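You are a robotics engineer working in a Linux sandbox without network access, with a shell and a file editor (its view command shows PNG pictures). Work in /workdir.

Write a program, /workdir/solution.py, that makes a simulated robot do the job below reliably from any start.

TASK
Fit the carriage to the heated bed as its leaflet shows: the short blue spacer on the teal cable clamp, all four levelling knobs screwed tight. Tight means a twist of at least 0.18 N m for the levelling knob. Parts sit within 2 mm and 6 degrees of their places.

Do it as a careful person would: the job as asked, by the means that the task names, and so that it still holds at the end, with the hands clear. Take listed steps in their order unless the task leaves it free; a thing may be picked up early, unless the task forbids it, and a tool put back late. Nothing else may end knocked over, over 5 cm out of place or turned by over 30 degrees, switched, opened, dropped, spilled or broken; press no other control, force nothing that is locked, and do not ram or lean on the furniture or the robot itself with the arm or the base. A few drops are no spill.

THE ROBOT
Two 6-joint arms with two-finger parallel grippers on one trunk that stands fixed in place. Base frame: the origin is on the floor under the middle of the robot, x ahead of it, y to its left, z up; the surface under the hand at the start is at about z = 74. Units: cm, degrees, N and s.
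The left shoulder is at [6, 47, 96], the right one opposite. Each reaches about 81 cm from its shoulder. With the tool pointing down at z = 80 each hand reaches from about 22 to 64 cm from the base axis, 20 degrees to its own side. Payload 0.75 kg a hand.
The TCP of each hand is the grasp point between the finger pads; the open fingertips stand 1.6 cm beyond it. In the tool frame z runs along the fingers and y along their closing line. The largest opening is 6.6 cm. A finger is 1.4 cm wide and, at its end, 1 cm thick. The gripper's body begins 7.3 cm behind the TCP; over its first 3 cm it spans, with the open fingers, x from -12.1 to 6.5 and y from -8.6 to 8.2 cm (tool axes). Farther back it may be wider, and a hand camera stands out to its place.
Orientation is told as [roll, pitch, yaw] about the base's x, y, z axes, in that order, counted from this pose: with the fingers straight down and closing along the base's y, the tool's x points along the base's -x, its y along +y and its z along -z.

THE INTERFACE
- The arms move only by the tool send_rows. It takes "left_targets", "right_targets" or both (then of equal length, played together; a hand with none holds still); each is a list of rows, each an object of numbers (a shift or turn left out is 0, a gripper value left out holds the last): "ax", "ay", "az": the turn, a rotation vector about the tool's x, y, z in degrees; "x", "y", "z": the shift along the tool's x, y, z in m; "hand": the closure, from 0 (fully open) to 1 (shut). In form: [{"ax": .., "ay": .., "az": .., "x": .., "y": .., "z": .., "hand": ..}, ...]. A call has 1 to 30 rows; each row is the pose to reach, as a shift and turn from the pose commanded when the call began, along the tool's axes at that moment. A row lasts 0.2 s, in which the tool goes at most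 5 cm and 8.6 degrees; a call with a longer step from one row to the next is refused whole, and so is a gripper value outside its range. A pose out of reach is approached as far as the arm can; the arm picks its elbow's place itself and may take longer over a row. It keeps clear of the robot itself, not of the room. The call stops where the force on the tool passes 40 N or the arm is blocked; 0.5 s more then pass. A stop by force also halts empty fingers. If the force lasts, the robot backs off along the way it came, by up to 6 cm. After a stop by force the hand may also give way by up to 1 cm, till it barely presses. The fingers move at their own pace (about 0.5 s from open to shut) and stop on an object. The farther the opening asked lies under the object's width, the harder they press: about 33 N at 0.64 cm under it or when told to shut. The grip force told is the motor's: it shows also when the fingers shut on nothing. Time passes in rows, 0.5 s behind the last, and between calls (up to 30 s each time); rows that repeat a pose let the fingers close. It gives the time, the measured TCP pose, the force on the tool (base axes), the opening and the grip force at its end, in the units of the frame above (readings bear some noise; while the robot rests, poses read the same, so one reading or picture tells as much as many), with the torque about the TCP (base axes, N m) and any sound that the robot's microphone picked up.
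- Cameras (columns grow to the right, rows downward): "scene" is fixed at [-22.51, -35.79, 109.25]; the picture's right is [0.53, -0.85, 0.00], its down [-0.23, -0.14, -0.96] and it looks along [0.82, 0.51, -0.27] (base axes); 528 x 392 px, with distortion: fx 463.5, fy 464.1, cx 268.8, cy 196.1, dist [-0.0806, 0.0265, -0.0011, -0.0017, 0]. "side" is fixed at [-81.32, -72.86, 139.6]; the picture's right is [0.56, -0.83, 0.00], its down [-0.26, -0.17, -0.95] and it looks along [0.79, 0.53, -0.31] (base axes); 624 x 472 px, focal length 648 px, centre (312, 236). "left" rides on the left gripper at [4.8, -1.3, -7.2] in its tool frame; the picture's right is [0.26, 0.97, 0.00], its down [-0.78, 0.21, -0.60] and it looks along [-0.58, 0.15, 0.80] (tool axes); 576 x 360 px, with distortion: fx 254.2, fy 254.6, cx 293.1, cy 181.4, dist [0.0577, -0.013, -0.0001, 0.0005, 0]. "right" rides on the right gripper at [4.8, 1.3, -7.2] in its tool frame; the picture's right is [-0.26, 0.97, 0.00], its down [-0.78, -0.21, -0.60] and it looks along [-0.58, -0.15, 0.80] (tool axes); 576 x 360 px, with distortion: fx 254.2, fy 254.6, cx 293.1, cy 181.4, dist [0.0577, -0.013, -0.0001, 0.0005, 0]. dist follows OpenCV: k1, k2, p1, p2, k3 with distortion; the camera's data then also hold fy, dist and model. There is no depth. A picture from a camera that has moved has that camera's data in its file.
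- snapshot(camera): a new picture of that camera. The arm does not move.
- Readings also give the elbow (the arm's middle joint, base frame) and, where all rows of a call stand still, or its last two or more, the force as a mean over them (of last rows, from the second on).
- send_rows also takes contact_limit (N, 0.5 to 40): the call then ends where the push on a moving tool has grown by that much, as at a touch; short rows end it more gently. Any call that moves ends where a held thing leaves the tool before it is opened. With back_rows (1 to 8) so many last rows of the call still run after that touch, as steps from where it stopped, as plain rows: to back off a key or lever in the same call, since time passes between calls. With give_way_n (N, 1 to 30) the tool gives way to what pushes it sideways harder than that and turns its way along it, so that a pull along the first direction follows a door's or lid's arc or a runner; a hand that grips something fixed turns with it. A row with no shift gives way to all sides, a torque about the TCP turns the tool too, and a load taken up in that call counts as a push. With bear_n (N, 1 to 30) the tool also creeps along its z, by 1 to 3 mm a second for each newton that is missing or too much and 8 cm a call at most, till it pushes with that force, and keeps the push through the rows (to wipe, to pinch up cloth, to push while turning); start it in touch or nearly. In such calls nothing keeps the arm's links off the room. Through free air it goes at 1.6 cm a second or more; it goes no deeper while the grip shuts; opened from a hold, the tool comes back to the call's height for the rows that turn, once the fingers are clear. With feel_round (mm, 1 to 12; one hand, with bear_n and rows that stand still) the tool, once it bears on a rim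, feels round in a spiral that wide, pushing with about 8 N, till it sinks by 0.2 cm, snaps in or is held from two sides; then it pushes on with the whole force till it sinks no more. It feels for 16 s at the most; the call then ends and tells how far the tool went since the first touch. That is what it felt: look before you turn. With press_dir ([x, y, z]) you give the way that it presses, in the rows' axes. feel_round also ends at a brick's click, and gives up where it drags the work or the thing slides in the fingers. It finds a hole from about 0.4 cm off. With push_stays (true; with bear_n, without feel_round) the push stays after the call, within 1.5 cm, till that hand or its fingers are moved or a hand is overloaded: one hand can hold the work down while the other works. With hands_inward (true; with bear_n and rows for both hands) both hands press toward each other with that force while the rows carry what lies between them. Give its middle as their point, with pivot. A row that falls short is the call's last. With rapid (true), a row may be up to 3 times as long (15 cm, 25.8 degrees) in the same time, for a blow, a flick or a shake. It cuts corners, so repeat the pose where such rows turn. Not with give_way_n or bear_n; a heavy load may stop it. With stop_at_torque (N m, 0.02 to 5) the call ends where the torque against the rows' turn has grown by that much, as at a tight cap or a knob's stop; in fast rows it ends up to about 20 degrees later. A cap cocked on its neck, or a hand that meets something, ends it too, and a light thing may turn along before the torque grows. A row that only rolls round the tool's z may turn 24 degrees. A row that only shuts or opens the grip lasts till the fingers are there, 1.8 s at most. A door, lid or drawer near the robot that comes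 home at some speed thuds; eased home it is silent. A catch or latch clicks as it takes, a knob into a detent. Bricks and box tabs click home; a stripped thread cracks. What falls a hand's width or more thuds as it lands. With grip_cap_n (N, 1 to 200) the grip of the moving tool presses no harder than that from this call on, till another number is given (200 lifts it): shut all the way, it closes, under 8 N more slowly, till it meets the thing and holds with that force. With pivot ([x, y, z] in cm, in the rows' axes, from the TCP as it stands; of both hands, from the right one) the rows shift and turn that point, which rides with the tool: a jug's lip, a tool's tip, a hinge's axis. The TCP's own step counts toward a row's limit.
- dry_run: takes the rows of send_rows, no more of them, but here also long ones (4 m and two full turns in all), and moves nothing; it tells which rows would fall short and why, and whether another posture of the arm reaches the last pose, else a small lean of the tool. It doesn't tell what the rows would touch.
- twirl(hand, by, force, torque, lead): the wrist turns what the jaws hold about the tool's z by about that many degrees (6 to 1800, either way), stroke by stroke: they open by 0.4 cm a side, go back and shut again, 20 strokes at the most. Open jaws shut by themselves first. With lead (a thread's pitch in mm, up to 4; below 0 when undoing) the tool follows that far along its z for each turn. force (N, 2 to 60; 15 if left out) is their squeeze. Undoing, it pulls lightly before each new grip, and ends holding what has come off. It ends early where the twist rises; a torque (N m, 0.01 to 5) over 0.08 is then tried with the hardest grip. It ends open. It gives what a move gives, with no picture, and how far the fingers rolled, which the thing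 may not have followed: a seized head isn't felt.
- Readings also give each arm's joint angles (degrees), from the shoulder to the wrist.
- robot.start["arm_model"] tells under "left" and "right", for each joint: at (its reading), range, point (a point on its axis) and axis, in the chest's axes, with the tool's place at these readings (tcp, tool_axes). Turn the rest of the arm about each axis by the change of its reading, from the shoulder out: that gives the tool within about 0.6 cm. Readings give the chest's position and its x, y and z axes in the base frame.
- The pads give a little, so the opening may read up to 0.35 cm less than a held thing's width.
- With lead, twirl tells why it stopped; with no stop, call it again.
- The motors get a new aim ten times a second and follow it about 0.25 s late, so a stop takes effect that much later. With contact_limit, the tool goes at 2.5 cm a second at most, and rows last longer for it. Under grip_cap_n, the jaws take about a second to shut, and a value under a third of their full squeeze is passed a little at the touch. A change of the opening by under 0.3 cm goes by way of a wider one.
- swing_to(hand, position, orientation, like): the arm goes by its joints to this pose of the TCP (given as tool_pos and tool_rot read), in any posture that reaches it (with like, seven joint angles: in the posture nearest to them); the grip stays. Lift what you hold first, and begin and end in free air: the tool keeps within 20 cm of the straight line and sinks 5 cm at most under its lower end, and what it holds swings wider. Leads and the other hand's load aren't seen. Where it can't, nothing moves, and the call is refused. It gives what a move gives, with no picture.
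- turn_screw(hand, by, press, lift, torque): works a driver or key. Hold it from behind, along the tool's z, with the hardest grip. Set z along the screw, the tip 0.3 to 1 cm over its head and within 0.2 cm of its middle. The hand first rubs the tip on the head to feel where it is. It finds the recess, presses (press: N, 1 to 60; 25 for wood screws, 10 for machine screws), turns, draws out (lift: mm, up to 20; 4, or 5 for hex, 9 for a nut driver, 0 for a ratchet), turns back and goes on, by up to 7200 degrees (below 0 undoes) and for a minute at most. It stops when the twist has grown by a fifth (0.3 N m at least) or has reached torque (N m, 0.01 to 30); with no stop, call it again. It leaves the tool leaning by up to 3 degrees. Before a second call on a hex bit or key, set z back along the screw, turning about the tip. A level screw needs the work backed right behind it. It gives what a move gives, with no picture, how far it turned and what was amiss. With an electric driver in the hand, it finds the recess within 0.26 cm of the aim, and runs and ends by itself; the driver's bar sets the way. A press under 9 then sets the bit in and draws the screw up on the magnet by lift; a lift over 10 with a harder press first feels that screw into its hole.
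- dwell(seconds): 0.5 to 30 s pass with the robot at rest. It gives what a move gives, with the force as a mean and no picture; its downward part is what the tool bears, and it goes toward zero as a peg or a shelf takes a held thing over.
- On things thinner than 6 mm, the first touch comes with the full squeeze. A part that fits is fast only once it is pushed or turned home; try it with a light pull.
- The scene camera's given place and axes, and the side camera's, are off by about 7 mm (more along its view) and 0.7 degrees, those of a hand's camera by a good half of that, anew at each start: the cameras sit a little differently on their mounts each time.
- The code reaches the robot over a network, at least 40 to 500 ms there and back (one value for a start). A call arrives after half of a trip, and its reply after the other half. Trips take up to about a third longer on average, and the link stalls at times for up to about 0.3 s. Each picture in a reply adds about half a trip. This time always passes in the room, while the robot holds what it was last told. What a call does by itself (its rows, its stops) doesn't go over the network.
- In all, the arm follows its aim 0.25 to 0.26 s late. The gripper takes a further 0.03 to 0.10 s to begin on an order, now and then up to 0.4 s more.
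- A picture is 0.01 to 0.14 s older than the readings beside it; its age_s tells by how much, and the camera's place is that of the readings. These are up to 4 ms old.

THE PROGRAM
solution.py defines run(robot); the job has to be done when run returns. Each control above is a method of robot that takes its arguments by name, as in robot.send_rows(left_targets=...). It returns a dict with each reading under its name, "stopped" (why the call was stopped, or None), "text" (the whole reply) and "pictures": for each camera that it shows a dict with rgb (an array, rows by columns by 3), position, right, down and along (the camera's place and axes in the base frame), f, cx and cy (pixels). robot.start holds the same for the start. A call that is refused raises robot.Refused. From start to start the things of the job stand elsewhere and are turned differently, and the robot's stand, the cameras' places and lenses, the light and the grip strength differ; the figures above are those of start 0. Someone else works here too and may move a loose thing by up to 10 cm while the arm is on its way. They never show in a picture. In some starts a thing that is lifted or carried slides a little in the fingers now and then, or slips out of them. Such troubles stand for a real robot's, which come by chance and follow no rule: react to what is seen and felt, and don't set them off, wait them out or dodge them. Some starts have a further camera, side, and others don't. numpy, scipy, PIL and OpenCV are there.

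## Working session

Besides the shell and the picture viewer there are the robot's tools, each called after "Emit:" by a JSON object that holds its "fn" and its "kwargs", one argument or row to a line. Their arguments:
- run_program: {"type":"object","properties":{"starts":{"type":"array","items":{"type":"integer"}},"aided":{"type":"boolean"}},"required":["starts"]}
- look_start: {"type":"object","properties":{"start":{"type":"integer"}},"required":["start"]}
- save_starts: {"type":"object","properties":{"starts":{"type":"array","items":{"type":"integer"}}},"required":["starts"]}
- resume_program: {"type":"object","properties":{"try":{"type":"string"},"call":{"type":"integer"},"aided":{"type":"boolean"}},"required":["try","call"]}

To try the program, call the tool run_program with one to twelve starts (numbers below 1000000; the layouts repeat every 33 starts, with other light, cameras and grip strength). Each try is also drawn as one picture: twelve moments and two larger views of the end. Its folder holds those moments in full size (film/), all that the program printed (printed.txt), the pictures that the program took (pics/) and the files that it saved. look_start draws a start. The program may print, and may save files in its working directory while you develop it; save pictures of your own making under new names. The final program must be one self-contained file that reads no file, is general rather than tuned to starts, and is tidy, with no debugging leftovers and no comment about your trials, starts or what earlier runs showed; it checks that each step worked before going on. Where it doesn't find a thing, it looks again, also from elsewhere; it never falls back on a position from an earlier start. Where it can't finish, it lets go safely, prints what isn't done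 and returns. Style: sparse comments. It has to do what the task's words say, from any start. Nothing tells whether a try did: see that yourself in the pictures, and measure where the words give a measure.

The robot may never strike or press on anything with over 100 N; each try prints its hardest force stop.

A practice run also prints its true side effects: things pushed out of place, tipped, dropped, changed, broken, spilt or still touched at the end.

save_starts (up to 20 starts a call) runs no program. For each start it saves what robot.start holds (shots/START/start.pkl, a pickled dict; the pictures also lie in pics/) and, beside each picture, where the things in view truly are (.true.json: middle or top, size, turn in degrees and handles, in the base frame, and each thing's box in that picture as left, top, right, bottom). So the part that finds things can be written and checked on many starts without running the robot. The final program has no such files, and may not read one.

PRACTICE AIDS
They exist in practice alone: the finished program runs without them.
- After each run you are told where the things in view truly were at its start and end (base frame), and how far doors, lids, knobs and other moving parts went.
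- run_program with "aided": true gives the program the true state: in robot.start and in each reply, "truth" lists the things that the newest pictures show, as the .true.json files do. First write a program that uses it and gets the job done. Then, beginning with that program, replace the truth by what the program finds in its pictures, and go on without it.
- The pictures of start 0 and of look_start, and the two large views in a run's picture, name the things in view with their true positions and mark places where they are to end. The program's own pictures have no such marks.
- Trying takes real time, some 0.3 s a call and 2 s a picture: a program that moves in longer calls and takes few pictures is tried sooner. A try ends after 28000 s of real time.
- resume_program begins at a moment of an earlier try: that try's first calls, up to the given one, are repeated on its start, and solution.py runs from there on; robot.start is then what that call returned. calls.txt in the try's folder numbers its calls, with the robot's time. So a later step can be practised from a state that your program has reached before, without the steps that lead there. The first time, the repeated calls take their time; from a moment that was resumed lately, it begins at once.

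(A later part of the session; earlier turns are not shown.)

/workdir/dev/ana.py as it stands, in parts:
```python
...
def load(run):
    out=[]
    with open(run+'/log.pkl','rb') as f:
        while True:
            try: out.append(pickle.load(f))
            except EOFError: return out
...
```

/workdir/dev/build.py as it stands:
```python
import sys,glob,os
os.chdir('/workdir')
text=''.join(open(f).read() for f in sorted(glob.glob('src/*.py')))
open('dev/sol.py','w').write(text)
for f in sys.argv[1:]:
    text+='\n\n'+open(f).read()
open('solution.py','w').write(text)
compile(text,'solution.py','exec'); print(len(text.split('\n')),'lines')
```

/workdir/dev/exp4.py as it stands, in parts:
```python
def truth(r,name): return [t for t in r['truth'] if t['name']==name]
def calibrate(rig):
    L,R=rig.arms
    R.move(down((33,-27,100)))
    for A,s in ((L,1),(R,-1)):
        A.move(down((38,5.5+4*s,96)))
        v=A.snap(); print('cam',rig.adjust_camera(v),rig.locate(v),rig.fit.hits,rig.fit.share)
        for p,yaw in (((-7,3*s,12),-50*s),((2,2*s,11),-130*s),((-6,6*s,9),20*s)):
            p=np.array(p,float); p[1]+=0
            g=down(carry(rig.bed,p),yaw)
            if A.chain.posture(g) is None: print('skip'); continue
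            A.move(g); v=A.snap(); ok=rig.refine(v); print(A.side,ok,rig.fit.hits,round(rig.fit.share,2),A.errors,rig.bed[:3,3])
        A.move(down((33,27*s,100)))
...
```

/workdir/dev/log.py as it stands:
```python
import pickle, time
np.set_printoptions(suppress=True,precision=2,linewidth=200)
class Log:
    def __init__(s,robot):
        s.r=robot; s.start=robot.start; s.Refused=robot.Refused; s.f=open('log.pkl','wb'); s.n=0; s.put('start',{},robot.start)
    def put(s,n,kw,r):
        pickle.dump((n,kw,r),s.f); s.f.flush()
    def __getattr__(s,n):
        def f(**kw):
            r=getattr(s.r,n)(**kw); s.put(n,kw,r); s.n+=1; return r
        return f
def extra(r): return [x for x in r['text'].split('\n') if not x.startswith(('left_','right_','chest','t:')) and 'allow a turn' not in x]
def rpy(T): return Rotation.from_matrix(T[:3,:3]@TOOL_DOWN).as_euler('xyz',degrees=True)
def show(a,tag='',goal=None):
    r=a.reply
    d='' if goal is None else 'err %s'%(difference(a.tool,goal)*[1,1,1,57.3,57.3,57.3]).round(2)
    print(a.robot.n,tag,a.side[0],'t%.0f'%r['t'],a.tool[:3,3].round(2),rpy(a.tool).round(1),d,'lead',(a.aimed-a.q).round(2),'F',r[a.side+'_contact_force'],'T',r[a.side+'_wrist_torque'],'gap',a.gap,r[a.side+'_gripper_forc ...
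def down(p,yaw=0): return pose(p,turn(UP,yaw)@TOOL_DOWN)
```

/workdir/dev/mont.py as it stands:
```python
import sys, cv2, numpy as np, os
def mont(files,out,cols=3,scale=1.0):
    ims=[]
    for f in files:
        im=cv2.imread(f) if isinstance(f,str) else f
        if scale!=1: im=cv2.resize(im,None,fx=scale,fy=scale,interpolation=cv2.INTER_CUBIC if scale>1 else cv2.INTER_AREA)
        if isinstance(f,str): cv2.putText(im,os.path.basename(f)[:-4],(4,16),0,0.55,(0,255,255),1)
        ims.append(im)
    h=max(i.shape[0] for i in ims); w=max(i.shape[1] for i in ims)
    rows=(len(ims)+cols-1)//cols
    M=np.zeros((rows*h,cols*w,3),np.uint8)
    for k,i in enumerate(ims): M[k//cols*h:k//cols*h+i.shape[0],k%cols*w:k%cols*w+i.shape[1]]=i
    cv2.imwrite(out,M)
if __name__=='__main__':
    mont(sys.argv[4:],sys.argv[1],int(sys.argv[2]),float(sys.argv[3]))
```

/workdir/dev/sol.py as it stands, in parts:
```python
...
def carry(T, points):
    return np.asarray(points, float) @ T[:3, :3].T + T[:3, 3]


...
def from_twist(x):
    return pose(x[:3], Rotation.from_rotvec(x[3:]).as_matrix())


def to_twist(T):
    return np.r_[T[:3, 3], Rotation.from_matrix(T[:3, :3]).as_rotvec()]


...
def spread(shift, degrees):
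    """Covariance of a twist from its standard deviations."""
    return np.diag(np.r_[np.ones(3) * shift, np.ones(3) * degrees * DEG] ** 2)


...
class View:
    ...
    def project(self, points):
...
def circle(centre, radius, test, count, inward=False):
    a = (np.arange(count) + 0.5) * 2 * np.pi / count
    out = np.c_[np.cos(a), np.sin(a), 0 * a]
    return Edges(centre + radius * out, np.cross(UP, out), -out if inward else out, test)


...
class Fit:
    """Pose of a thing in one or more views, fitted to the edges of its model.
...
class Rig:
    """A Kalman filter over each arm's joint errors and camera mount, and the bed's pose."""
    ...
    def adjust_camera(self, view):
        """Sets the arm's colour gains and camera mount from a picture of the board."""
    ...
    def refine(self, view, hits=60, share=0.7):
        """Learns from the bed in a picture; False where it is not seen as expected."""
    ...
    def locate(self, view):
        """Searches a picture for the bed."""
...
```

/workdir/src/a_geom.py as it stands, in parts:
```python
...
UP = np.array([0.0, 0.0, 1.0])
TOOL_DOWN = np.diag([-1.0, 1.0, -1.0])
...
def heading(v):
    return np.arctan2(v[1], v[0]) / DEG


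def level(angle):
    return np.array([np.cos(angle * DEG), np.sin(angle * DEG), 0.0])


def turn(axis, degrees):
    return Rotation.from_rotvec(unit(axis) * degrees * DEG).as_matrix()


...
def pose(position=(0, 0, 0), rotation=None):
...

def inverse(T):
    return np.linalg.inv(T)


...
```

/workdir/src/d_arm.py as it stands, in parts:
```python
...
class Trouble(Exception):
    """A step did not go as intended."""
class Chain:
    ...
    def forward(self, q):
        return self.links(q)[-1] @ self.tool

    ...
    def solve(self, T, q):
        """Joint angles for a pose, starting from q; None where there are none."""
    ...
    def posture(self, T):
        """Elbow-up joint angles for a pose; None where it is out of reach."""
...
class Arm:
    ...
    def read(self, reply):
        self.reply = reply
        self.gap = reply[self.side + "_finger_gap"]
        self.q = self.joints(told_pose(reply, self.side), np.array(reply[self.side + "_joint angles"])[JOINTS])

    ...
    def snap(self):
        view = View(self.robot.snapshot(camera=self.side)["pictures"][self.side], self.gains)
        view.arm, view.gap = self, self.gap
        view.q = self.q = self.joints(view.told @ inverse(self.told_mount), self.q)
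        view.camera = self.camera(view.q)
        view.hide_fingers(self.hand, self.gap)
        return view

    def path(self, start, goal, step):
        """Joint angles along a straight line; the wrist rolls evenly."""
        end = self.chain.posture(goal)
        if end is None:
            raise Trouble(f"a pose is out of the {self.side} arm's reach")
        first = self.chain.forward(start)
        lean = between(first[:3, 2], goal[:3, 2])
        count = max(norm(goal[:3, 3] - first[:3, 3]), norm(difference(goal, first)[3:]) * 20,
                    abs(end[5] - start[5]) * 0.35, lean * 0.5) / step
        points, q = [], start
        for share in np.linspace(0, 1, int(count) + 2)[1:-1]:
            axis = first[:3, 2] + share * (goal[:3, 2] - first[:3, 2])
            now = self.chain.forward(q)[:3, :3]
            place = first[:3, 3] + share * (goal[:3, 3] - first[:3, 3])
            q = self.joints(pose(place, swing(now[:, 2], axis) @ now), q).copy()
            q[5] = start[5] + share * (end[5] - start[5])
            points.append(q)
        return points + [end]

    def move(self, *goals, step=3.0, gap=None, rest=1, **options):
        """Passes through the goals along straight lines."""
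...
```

Emit:
{"fn": "run_program", "kwargs": {
  "starts": [0],
  "aided": true
}}

```text
start 0: the program crashed; ended at 28 s after 11 calls; force stops 0; side effects: none; picture: runs/009_start0/film.png
truly, at the start (base frame, cm): tall spacer middle [64.5, 18.8, 75.7], turned 18.0 degrees; tall spacer middle [59.0, 7.3, 75.7], turned 90.0 degrees; tall spacer middle [52.0, 18.9, 75.7], turned 91.0 degrees; short spacer middle [55.0, 29.6, 75.4], turned -34.0 degrees; bed carriage middle [40.6, -15.4, 76.7], turned 117.0 degrees; levelling knob middle [48.8, 38.3, 75.5], turned 53.0 degrees; levelling knob middle [57.0, 35.1, 75.5], turned -138.0 degrees; levelling knob middle [70.0, 32.5, 74.8], turned -86.0 degrees; levelling knob middle [36.2, 35.1, 75.5], turned -125.0 degrees; heated bed middle [46.9, 5.5, 76.5], turned -90.0 degrees; heated bed kit board middle [49.0, 5.5, 74.9], turned -90.0 degrees
truly, at the end (base frame, cm): tall spacer middle [64.5, 18.8, 75.7], turned 18.0 degrees; tall spacer middle [59.0, 7.3, 75.7], turned 90.0 degrees; tall spacer middle [52.0, 18.9, 75.7], turned 91.0 degrees; short spacer middle [55.0, 29.6, 75.4], turned -34.0 degrees; bed carriage middle [40.6, -15.4, 76.7], turned 117.0 degrees; levelling knob middle [48.8, 38.3, 75.5], turned 53.0 degrees; levelling knob middle [57.0, 35.1, 75.5], turned -138.0 degrees; levelling knob middle [70.0, 32.5, 74.8], turned -86.0 degrees; levelling knob middle [36.2, 35.1, 75.5], turned -125.0 degrees; heated bed middle [46.9, 5.5, 76.5], turned -90.0 degrees; heated bed kit board middle [49.0, 5.5, 74.9], turned -90.0 degrees
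[{'name': 'tall spacer', 'centre': [64.5, 18.8, 75.7], 'size': [1.6, 1.6, 1.8], 'yaw': 18.0, 'tilt': 0, 'foot_top_z': [74.8, 76.6]}, {'name': 'tall spacer', 'centre': [59.0, 7.3, 75.7], 'size': [1.6, 1.6, 1.8], 'yaw': 90.0, 'tilt': 0, 'foot_top_z': [74.8, 76.6]}]
cam True True 302 0.9207317073170732
left True 399 0.98 [-0.36 -0.05 -0.11  2.78 -0.62  1.55] [46.2   4.48 75.2 ]
left True 346 0.87 [-0.41 -0.64  0.86  2.72 -1.01  3.79] [46.18  5.01 75.21]
left True 282 0.96 [-0.66 -0.62  0.8   2.72 -0.86  3.67] [46.36  5.23 75.28]
Traceback (most recent call last):
  File "solution.py", line 785, in run
    calibrate(rig)
    ~~~~~~~~~^^^^^
  File "solution.py", line 774, in calibrate
    A.move(down((38,5.5+4*s,96)))
    ~~~~~~^^^^^^^^^^^^^^^^^^^^^^^
  File "solution.py", line 556, in move
    points += self.path(points[-1], goal, step)
              ~~~~~~~~~^^^^^^^^^^^^^^^^^^^^^^^^
  File "solution.py", line 537, in path
    raise Trouble(f"a pose is out of the {self.side} arm's reach")
<run_path>.Trouble: a pose is out of the right arm's reach
```

```bash
cd /workdir; python3 - <<'E'
s=open('src/d_arm.py').read()
s=s.replace('''    def path(self, start''','''    def bearing(self, point):
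        return heading(point[:3] - self.chain.shoulder)

    def viewpoint(self, target, aside, back, height):
        """An upright tool pose within reach from which the camera faces the target."""
        place = target - back * level(self.bearing(target) + aside) + height * UP
        for _ in range(40):
            T = upright(place, heading(target - place))
            if self.chain.posture(T) is not None and self.chain.posture(T)[2] > 30:
                return T
            place = place - level(self.bearing(place))
        raise Trouble(f"the {self.side} arm can't look there")

    def path(self, start''')
open('src/d_arm.py','w').write(s)
s=open('src/a_geom.py').read()
s=s.replace('''def inverse(T):''','''def upright(position, yaw):
    """A tool pose with the fingers down; the hand's camera faces along `yaw`."""
    return pose(position, turn(UP, yaw) @ TOOL_DOWN)


def inverse(T):''')
open('src/a_geom.py','w').write(s)
s=open('dev/exp4.py').read()
a=s.index('def calibrate'); b=s.index('def run')
s=s[:a]+'''def calibrate(rig):
    L,R=rig.arms
    R.move(down((33,-27,100)))
    for A,s in ((L,1),(R,-1)):
        A.move(A.viewpoint(np.array([45,4,75.]) if rig.bed is None else rig.bed[:3,3],0,10,20))
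        v=A.snap(); print('cam',rig.adjust_camera(v),rig.locate(v),rig.fit.hits,rig.fit.share)
        for aside,back,h in ((60,9,12),(-60,9,12),(0,8,10)):
            A.move(A.viewpoint(rig.bed[:3,3],aside,back,h)); v=A.snap(); ok=rig.refine(v); print(A.side,ok,rig.fit.hits,round(rig.fit.share,2),A.errors,rig.bed[:3,3])
        A.move(down((33,27*s,100)))
'''+s[b:]
open('dev/exp4.py','w').write(s)
E
python3 dev/build.py dev/log.py dev/exp4.py
```

```text
828 lines
```

Emit:
{"fn": "run_program", "kwargs": {
  "starts": [0],
  "aided": true
}}

```text
start 0: the program ran to its end; ended at 128 s after 67 calls; force stops 0; side effects: none; picture: runs/010_start0/film.png
truly, at the start (base frame, cm): tall spacer middle [64.5, 18.8, 75.7], turned 18.0 degrees; tall spacer middle [59.0, 7.3, 75.7], turned 90.0 degrees; tall spacer middle [52.0, 18.9, 75.7], turned 91.0 degrees; short spacer middle [55.0, 29.6, 75.4], turned -34.0 degrees; bed carriage middle [40.6, -15.4, 76.7], turned 117.0 degrees; levelling knob middle [48.8, 38.3, 75.5], turned 53.0 degrees; levelling knob middle [57.0, 35.1, 75.5], turned -138.0 degrees; levelling knob middle [70.0, 32.5, 74.8], turned -86.0 degrees; levelling knob middle [36.2, 35.1, 75.5], turned -125.0 degrees; heated bed middle [46.9, 5.5, 76.5], turned -90.0 degrees; heated bed kit board middle [49.0, 5.5, 74.9], turned -90.0 degrees
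truly, at the end (base frame, cm): tall spacer middle [64.5, 18.8, 75.7], turned 18.0 degrees; tall spacer middle [59.0, 7.3, 75.7], turned 90.0 degrees; tall spacer middle [51.8, 19.0, 75.7], turned 83.0 degrees; short spacer middle [55.0, 29.6, 75.4], turned -34.0 degrees; bed carriage middle [40.6, -15.4, 76.7], turned 117.0 degrees; levelling knob middle [48.8, 38.3, 75.5], turned 53.0 degrees; levelling knob middle [57.0, 35.1, 75.5], turned -138.0 degrees; levelling knob middle [70.0, 32.5, 74.8], turned -86.0 degrees; levelling knob middle [36.2, 35.1, 75.5], turned -125.0 degrees; heated bed middle [46.9, 5.5, 76.5], turned -90.0 degrees; heated bed kit board middle [49.0, 5.5, 74.9], turned -90.0 degrees
[{'name': 'tall spacer', 'centre': [64.5, 18.8, 75.7], 'size': [1.6, 1.6, 1.8], 'yaw': 18.0, 'tilt': 0, 'foot_top_z': [74.8, 76.6]}, {'name': 'tall spacer', 'centre': [59.0, 7.3, 75.7], 'size': [1.6, 1.6, 1.8], 'yaw': 90.0, 'tilt': 0, 'foot_top_z': [74.8, 76.6]}]
cam True True 227 0.926530612244898
left True 410 0.93 [ 0.49 -0.2   0.26  2.35 -0.78  5.87] [45.96  4.65 75.15]
left True 314 0.84 [ 0.94 -0.39  0.33  2.7  -0.82  5.2 ] [45.49  3.96 75.26]
left True 411 0.98 [ 0.59 -0.15 -0.44  2.72 -0.16  4.98] [45.75  4.17 75.46]
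cam True True 234 0.9435483870967742
right True 283 0.87 [-0.04 -0.15 -0.1  -0.14  0.39 -0.55] [46.28  5.57 75.44]
right True 424 0.91 [-0.07  0.23 -0.58 -0.31  0.12  0.34] [46.84  5.58 75.36]
right True 410 0.97 [-0.32  0.33 -0.74 -0.32  0.22  0.28] [46.95  5.43 75.37]
off [ 0.45 -0.07  0.27]
[-0.01 -0.04 -0.16  0.    0.   -0.  ]
[ 0.41 -0.41  1.15 -0.02 -0.02  0.01]
35 shut l t70 [53.06 18.71 77.18] [-0.3 -0.5  0.4]  lead [ 0.07  0.15  1.06  0.2  -0.27 -0.19] F [0.7, 0.9, 0.1] T [-0.09, -0.31, -0.06] gap 0.01 23.6  
37 lift l t73 [52.67 18.99 82.42] [0.2 0.6 0.1]  lead [-0.08 -2.13 -0.33 -0.18  0.34 -0.18] F [-0.2, -0.4, -4.8] T [-0.13, -0.29, 0.02] gap 0.01 23.7  
True 111
[-0.03  0.23 -0.41  0.01  0.01 -0.  ]
[-0.02  0.18 -0.16  0.    0.   -0.  ]
[-0.14  0.19 -0.09  0.01  0.01 -0.  ]
45 in l t88 [41.29 12.92 79.59] [ 0.6  0.5 -0.2] err [-0.14  0.19 -0.79  0.59  0.5  -0.17] lead [ 0.14  0.24  0.7   0.27 -1.05  0.26] F [-1.8, 2.0, 2.5] T [0.22, 0.2, -0.06] gap 0.01 23.2  
47 dn l t91 [41.36 12.81 77.33] [ 0.4  0.4 -0.2] err [-0.08  0.08 -3.05  0.43  0.37 -0.15] lead [-0.01  0.08  0.88  0.22 -0.87 -0.04] F [-0.3, -0.5, 3.0] T [0.23, 0.17, 0.05] gap 0.01 23.6
```

```bash
cd /workdir; ls runs/010_start0/pics | grep png | tr '\n' ' '; P=runs/010_start0/pics; python3 dev/mont.py tmp/m.png 3 1 $(ls $P/*_left.png | sed -n '6,17p')
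```

```text
000_left.png 000_right.png 000_scene.png 000_side.png 004_left.png 007_left.png 010_left.png 012_left.png 016_right.png 019_right.png 021_right.png 024_right.png 028_left.png 030_left.png 033_left.png 037_left.png 039_left.png 042_left.png 044_left.png 047_left.png 049_left.png 052_left.png 054_left.png 057_left.png 059_left.png 062_left.png 065_left.png 069_right.png 072_right.png 074_right.png 078_right.png 080_right.png 086_right.png 
```

View /workdir/tmp/m.png

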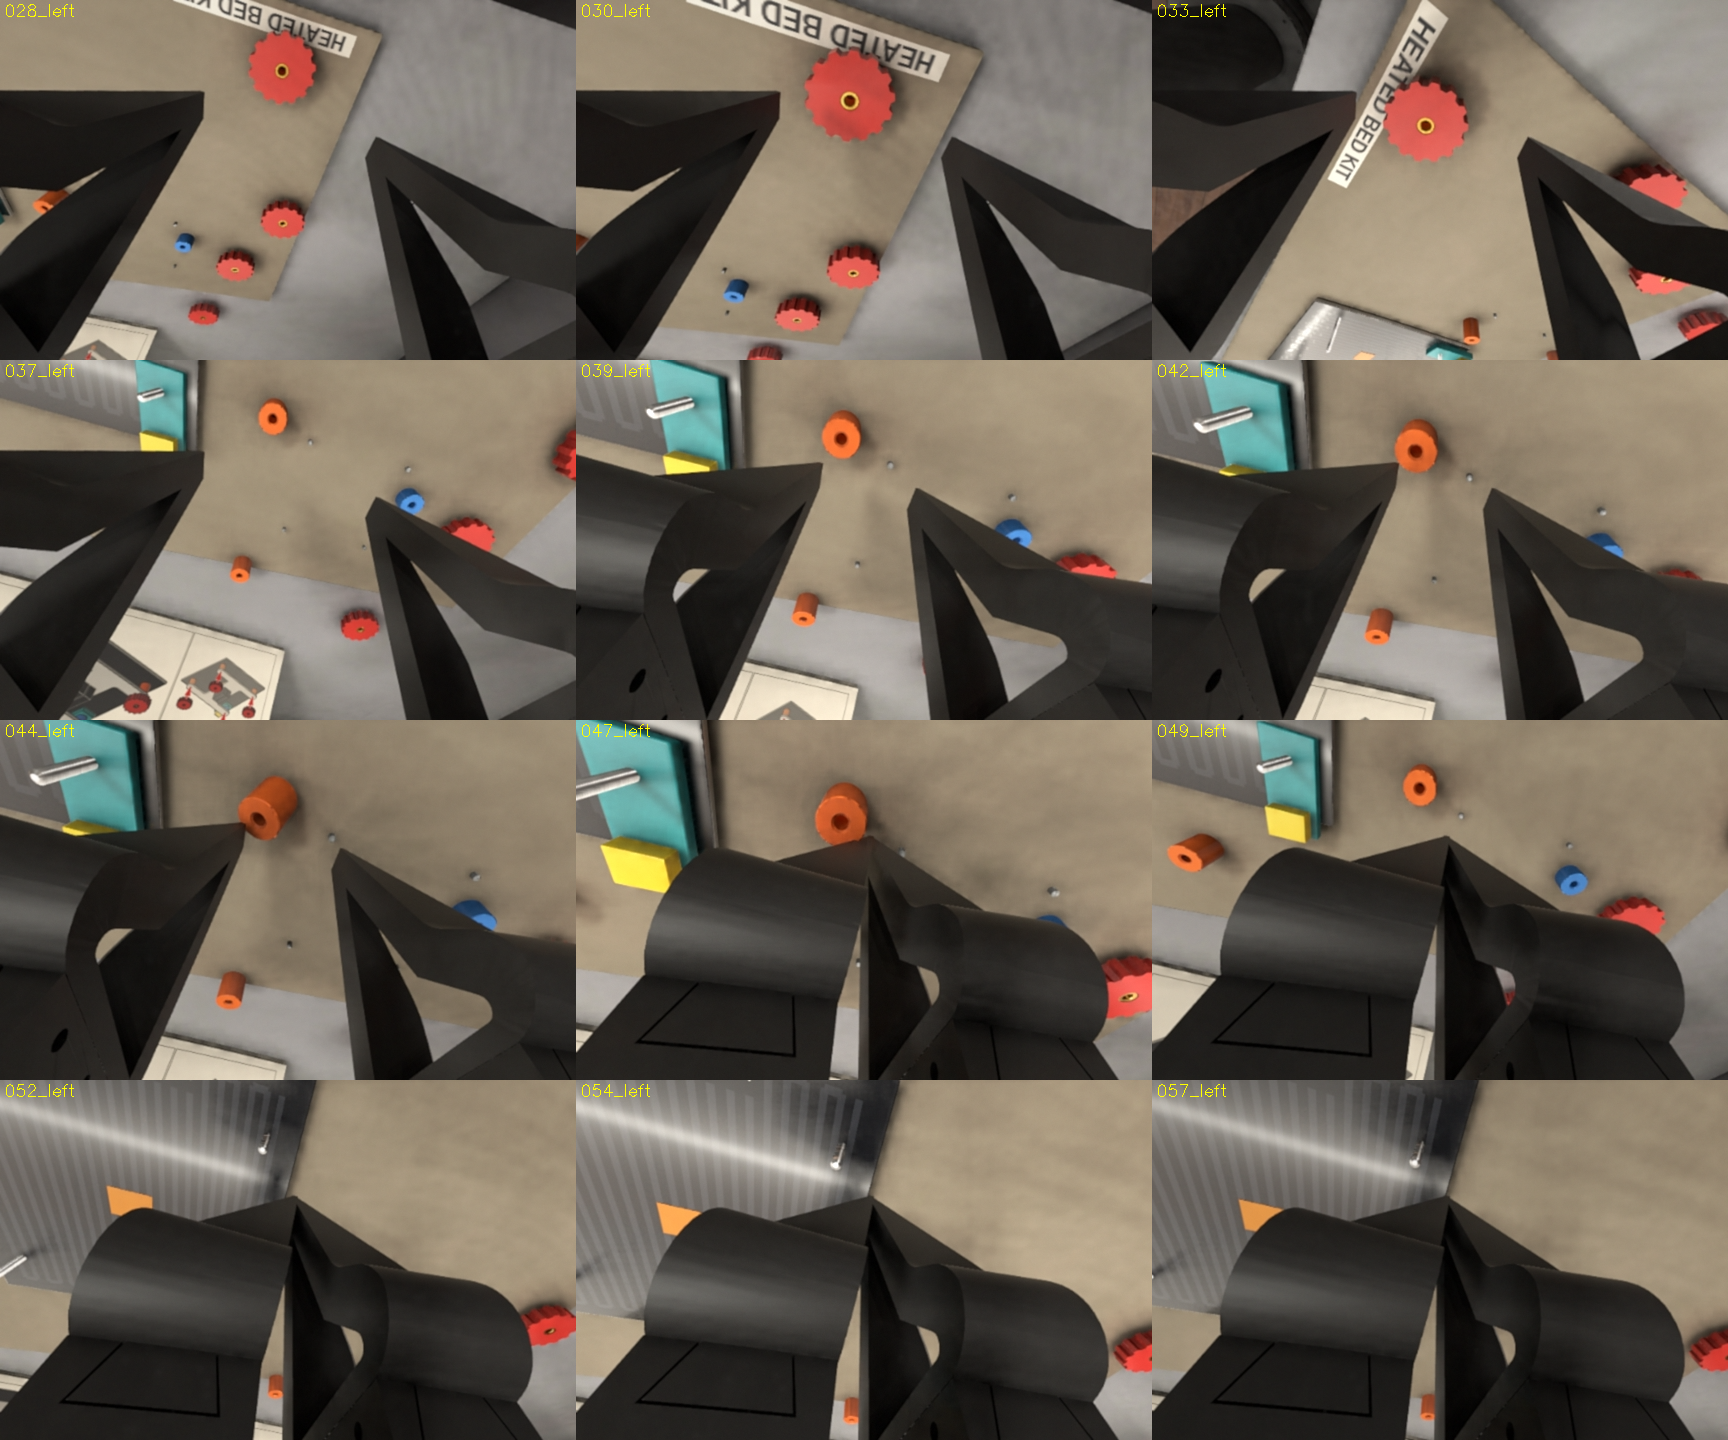

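```bash
cd /workdir; cat > dev/replay.py <<'E'
import sys; sys.path.insert(0,'/workdir/dev')
from sol import *
import pickle, time
from ana import load
from mont import mont
np.set_printoptions(suppress=True,precision=2,linewidth=200)
class Fake:
    Refused=Exception
    def __init__(s,start): s.start=start; s.pic=start['pictures']
    def snapshot(s,camera): return {'pictures':s.pic}
def views(run):
    L=load(run); rb=Fake(L[0][2]); rig=Rig(rb)
    for i,(n,kw,r) in enumerate(L[1:]):
        if 'left_tool_pos' in r:
            for a in rig.arms: a.read(r)
        if n=='snapshot' and kw['camera'] in('left','right'):
            a=getattr(rig,kw['camera']); rb.pic=r['pictures']; q=a.q.copy(); v=a.snap(); v.n=i+1; v.truth=r.get('truth'); v.dq=v.q-q; v.age=rb.pic[a.side]['age_s']
            yield rig,v
def draw(v,fit=None,k=0,scale=2,T=None,crop=None):
    im=cv2.resize(np.uint8(np.clip(v.rgb,0,255))[:,:,::-1],None,fx=scale,fy=scale,interpolation=cv2.INTER_CUBIC).copy()
    if fit is not None:
        pts,found,normal,good=fit.marks[k]
        uv=v.project(carry(fit.pose if T is None else T,pts)); e=np.abs(((found-uv)*normal).sum(1))
        for u,g,x in zip(uv,good,e):
            cv2.circle(im,tuple(np.int32((u+.5)*scale)),1,(0,255,0) if g and x<1 else (255,0,255) if g else (255,0,0),-1)
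    if crop is not None:
        c,r=crop; x,y=np.int32(np.array(c)*scale); r*=scale
        im=cv2.copyMakeBorder(im,r,r,r,r,0)[y:y+2*r,x:x+2*r]
    return im
E
python3 dev/build.py >/dev/null; cat > tmp/t2.py <<'E'
import sys; sys.path.insert(0,'dev')
from replay import *
done=set(); ims=[]
for rig,v in views('runs/010_start0'):
    a=v.arm
    if a.side not in done:
        print('cam',rig.adjust_camera(v),a.gains,inverse(a.hand)[:3,3]); done.add(a.side); ok=rig.locate(v)
    else: ok=rig.refine(v)
    print(v.n,a.side,ok,rig.fit.hits,round(rig.fit.share,2),'dq',v.dq,v.age,'tw',rig.fit.twist*[1,1,1,57,57,57],'err',a.errors,'bed',(rig.bed[:3,3],round(heading(rig.bed[:3,0]),2)))
    ims.append(draw(v,rig.fit,scale=1.5))
    if len(ims)==8: break
mont(ims[:6],'tmp/m.png',2)
E
python3 tmp/t2.py
```

```text
cam True [0.99 0.99 0.97] [ 4.49 -0.97 -7.52]
3 left True 227 0.93 dq [ 0.1   0.08 -0.06  0.08  0.03  0.11] 0.02 tw [-0.12  0.11  0.04  2.45 -0.68  2.73] err [-0.13  0.11  0.04  2.33 -1.18 -0.02] bed (array([46.01,  4.01, 75.13]), np.float64(-4.74))
5 left True 410 0.93 dq [-0.04 -0.05  0.06  0.02 -0.05 -0.07] 0.043 tw [ 0.76  0.01 -0.15 -0.22 -0.17  0.06] err [ 0.49 -0.2   0.26  2.35 -0.78  5.87] bed (array([45.96,  4.65, 75.15]), np.float64(0.61))
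7 left True 314 0.84 dq [ 0.09 -0.21  0.4   0.09 -0.1   0.09] 0.031 tw [-0.   -0.21 -0.13  0.58  0.01 -0.12] err [ 0.94 -0.39  0.33  2.7  -0.82  5.2 ] bed (array([45.49,  3.96, 75.26]), np.float64(-0.49))
9 left True 411 0.98 dq [ 0.07  0.02 -0.04  0.1   0.05  0.03] 0.045 tw [-0.08  0.1   0.05 -0.07 -0.02 -0.05] err [ 0.59 -0.15 -0.44  2.72 -0.16  4.98] bed (array([45.75,  4.17, 75.46]), np.float64(-0.37))
cam True [0.9  0.93 0.92] [ 4.71  1.02 -7.34]
12 right True 234 0.94 dq [ 0.14 -0.19  0.29  0.13 -0.14  0.07] 0.036 tw [ 0.29  0.09 -0.16  0.13  0.48 -0.62] err [ 0.06 -0.09 -0.05 -0.46 -0.05 -0.13] bed (array([46.61,  5.61, 75.45]), np.float64(-0.47))
14 right True 283 0.87 dq [ 0.16 -0.83  1.57  0.14 -0.69  0.11] 0.05 tw [-0.07  0.03 -0.11 -0.06 -0.47  0.09] err [-0.04 -0.15 -0.1  -0.14  0.39 -0.55] bed (array([46.28,  5.57, 75.44]), np.float64(-0.06))
16 right True 424 0.91 dq [ 0.01 -0.02  0.07  0.05 -0.1  -0.03] 0.022 tw [ 0.32 -0.01 -0.01 -0.2   0.28  0.14] err [-0.07  0.23 -0.58 -0.31  0.12  0.34] bed (array([46.84,  5.58, 75.36]), np.float64(-0.85))
18 right True 410 0.97 dq [ 0.15 -0.38  0.79  0.09 -0.48  0.06] 0.022 tw [-0.13  0.04  0.04  0.08 -0.01 -0.03] err [-0.32  0.33 -0.74 -0.32  0.22  0.28] bed (array([46.95,  5.43, 75.37]), np.float64(-1.06))
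```

View /workdir/tmp/m.png

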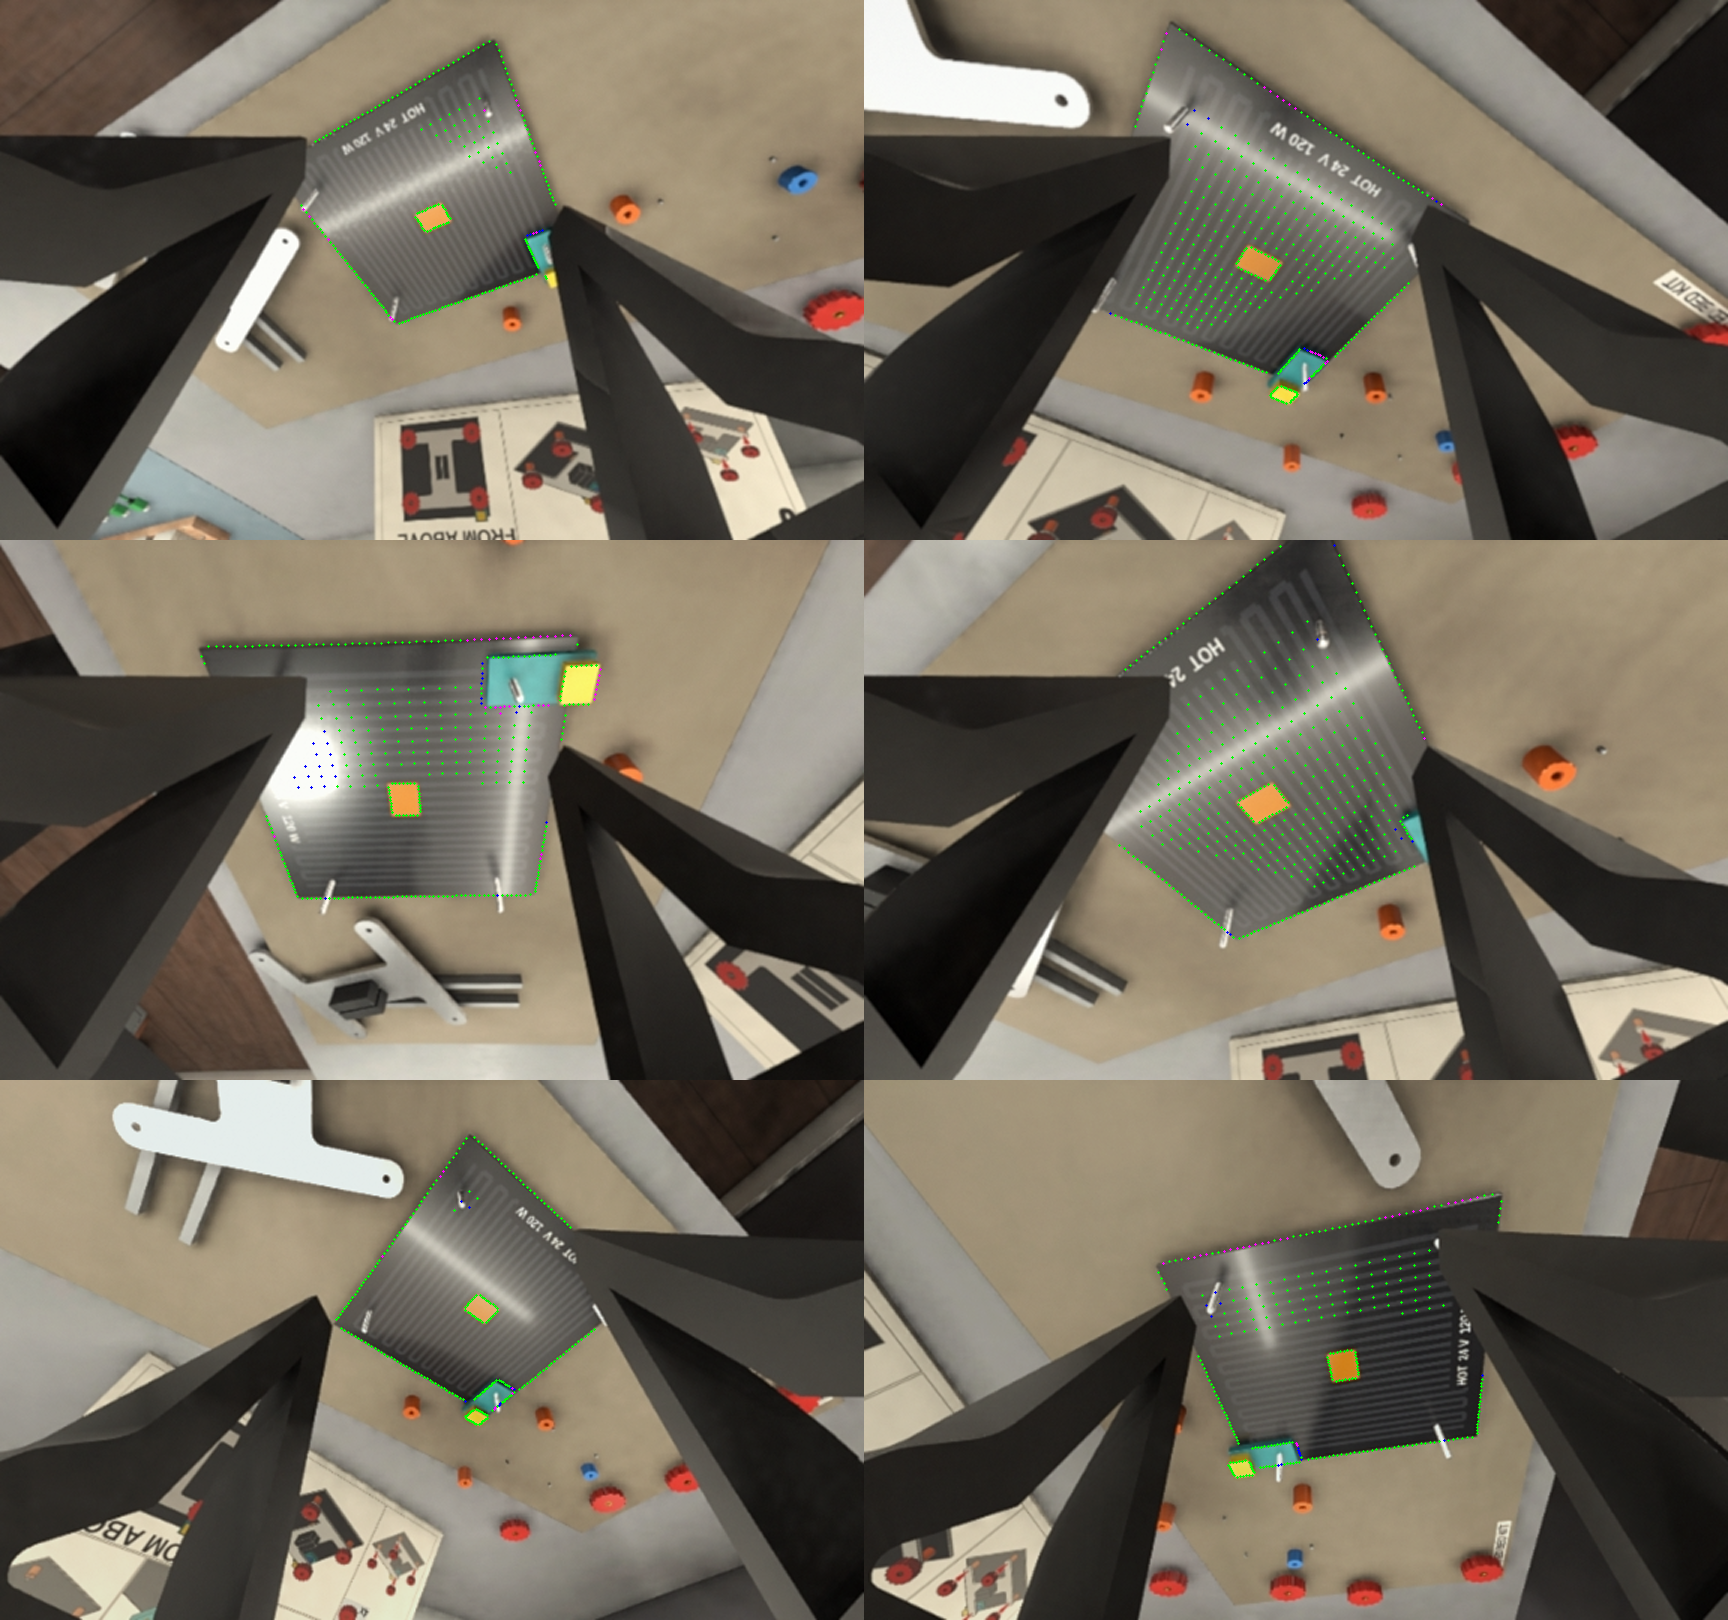

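```bash
cd /workdir; cat > tmp/t3.py <<'E'
import sys; sys.path.insert(0,'dev')
from replay import *
from scipy.optimize import least_squares
obs=[]
for run,N in (('runs/010_start0',8),('runs/009_start0',4),('runs/004_start0',17)):
  done=set(); k=0
  for rig,v in views(run):
    a=v.arm
    if a.side not in done:
        rig.adjust_camera(v); done.add(a.side); ok=rig.locate(v)
    else: ok=rig.refine(v)
    f=Fit([(v,np.eye(4))],rig.model,rig.fit.pose,spread(2,8),(4,3,2,2))
    if a.side=='left' and f.hits>150: obs.append((run[5:8],v,f)); H0=a.hand; ch=a.chain
    k+=1
    if k==N: break
def res(x,raw=False):
    r=[]
    for _,v,f in obs:
        T=H0@from_twist(x[6:12])@inverse(ch.forward(v.q+x[:6]))@pose((46.5,5.5,75.1))@from_twist(x[12:])
        e=to_twist(inverse(f.pose)@T)
        r.append(e if raw else np.linalg.solve(np.linalg.cholesky(f.doubt+spread(.02,.06)),e))
    return np.array(r) if raw else np.r_[np.concatenate(r),x[:6]/3,x[6:9]/.1,x[9:12]/.005,x[12:15]/[3,3,.3],x[15:]/[.002,.002,.1]]
s=least_squares(res,np.zeros(18),loss='soft_l1'); print(s.x[:6],s.x[6:].reshape(2,6)*[1,1,1,57,57,57])
for (run,v,f),e in zip(obs,res(s.x,True)): print(run,v.n,f.hits,round(f.share,2),v.q.round(0),'res',e*[1,1,1,57,57,57],'sd',np.sqrt(np.diag(f.doubt))*[1,1,1,57,57,57])
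E
python3 tmp/t3.py
```

```text
[-0.56 -0.26  0.04  2.95 -0.43  3.69] [[-0.04 -0.01 -0.03 -0.02  0.14  0.02]
 [-0.21 -0.47  0.19  0.06  0.01 -0.26]]
010 3 227 0.93 [48. 26. 75. -0. 79.  0.] res [ 0.04 -0.01 -0.1  -0.05 -0.54  0.02] sd [0.02 0.02 0.07 0.32 0.33 0.11]
010 5 410 0.93 [55. 45. 57. -3. 80. 68.] res [-0.14 -0.04  0.08 -0.18 -0.34 -0.04] sd [0.01 0.01 0.02 0.18 0.13 0.07]
010 7 313 0.84 [ 38.  44.  59.  -2.  79. -74.] res [-0.02 -0.01 -0.03 -0.11  0.09 -0.03] sd [0.01 0.02 0.03 0.16 0.19 0.09]
010 9 410 0.98 [47. 37. 76. -3. 68. -6.] res [ 0.01  0.   -0.02  0.03 -0.19  0.12] sd [0.01 0.01 0.02 0.15 0.15 0.07]
009 3 302 0.92 [50. 28. 69. -0. 83. 50.] res [ 0.   -0.    0.01 -0.18 -0.19 -0.01] sd [0.02 0.01 0.04 0.33 0.25 0.1 ]
009 5 392 0.97 [50. 38. 70. -3. 73. -0.] res [-0.01 -0.01 -0.02 -0.12 -0.11  0.02] sd [0.01 0.01 0.02 0.19 0.15 0.08]
009 7 347 0.87 [ 44.  58.  33.  -3.  90. -87.] res [ 0.02  0.02  0.05  0.42 -0.22  0.15] sd [0.01 0.01 0.02 0.14 0.21 0.07]
009 10 282 0.96 [47. 37. 78. -3. 66. 63.] res [ 0.    0.02 -0.   -0.02 -0.02 -0.02] sd [0.01 0.01 0.01 0.16 0.18 0.06]
004 3 415 0.98 [44. 47. 44.  0. 90. 44.] res [ 0.    0.    0.02 -0.32  0.06  0.01] sd [0.02 0.01 0.03 0.24 0.3  0.08]
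004 5 307 0.94 [42. 60. 25. -0. 95. 42.] res [-0.01 -0.01 -0.01 -0.14  0.1   0.03] sd [0.02 0.01 0.04 0.21 0.36 0.11]
004 7 151 0.83 [ 44.  52.  43. -11.  77.  45.] res [-0.17  0.09 -0.16 -1.19 -3.29 -0.85] sd [0.05 0.04 0.13 0.59 0.81 0.35]
004 9 345 0.95 [40. 53. 35.  0. 92.  0.] res [-0.01  0.01  0.05  0.2   0.31 -0.02] sd [0.01 0.01 0.04 0.25 0.28 0.12]
004 11 402 0.94 [ 43.  52.  42.  -0.  89. -46.] res [ 0.   -0.   -0.    0.03  0.22 -0.09] sd [0.01 0.01 0.02 0.16 0.2  0.07]
004 13 434 0.96 [44. 50. 46. -0. 87. -1.] res [ 0.03 -0.01  0.04  0.27  0.22 -0.05] sd [0.02 0.01 0.02 0.19 0.18 0.07]
004 15 377 0.95 [44. 50. 42. -0. 88. 83.] res [-0.02 -0.    0.01  0.01  0.25  0.02] sd [0.02 0.01 0.03 0.26 0.24 0.07]
004 17 286 0.98 [ 44.  49.  50.  -0.  83. 134.] res [ 0.02 -0.    0.    0.04  0.25 -0.02] sd [0.02 0.01 0.03 0.24 0.2  0.08]
004 19 349 0.97 [44. 49. 49. -0. 83. 85.] res [ 0.01 -0.02  0.03 -0.18  0.34  0.03] sd [0.01 0.01 0.02 0.2  0.19 0.06]
004 21 199 0.71 [45. 36. 82. -0. 64. 46.] res [ 0.07  0.05 -0.61  0.44 -3.23 -0.49] sd [0.02 0.01 0.02 0.33 0.2  0.1 ]
004 23 298 0.96 [41. 43. 66. -0. 71. 41.] res [-0.   -0.   -0.04 -0.09 -0.36  0.05] sd [0.01 0.01 0.02 0.13 0.21 0.07]
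004 25 385 0.98 [46. 54. 46. -0. 79. 45.] res [ 0.01  0.01 -0.02 -0.12  0.01  0.  ] sd [0.01 0.   0.01 0.13 0.14 0.06]
004 27 186 0.86 [37. 54. 47. -0. 79.  7.] res [-0.01 -0.01 -0.05 -0.23 -0.27 -0.08] sd [0.01 0.01 0.03 0.22 0.38 0.14]
004 31 210 0.89 [ 36.  54.  46.  -0.  79. 116.] res [ 0.04  0.01  0.01 -0.16  0.44  0.01] sd [0.03 0.01 0.05 0.36 0.28 0.09]
004 33 158 0.98 [ 44.  46.  67.  -0.  69. 124.] res [-0.   -0.    0.03 -0.17  0.06 -0.02] sd [0.06 0.01 0.04 0.37 0.46 0.13]
004 35 363 0.94 [44. 43. 63. -0. 77. 45.] res [ 0.02  0.01  0.01 -0.23  0.01  0.06] sd [0.02 0.01 0.02 0.16 0.19 0.06]
```

```bash
cd /workdir; P=runs/010_start0/pics; python3 dev/mont.py tmp/m.png 2 1.5 $(ls $P/*_right.png | tail -6); python3 - <<'E'
import cv2,numpy as np,sys
sys.path.insert(0,'dev'); from mont import mont
P='runs/010_start0/pics/'
def c(f,x,y,r): return cv2.resize(cv2.imread(P+f)[max(0,y-r):y+r,max(0,x-r):x+r],(560,560),interpolation=cv2.INTER_CUBIC)
mont([c('030_left.png',274,95,56),c('033_left.png',274,120,56),c('030_left.png',255,290,56),c('047_left.png',265,98,40),c('044_left.png',62,52,45),c('042_left.png',70,58,45)],'tmp/z.png',3)
E
```

```text
(no output)
```

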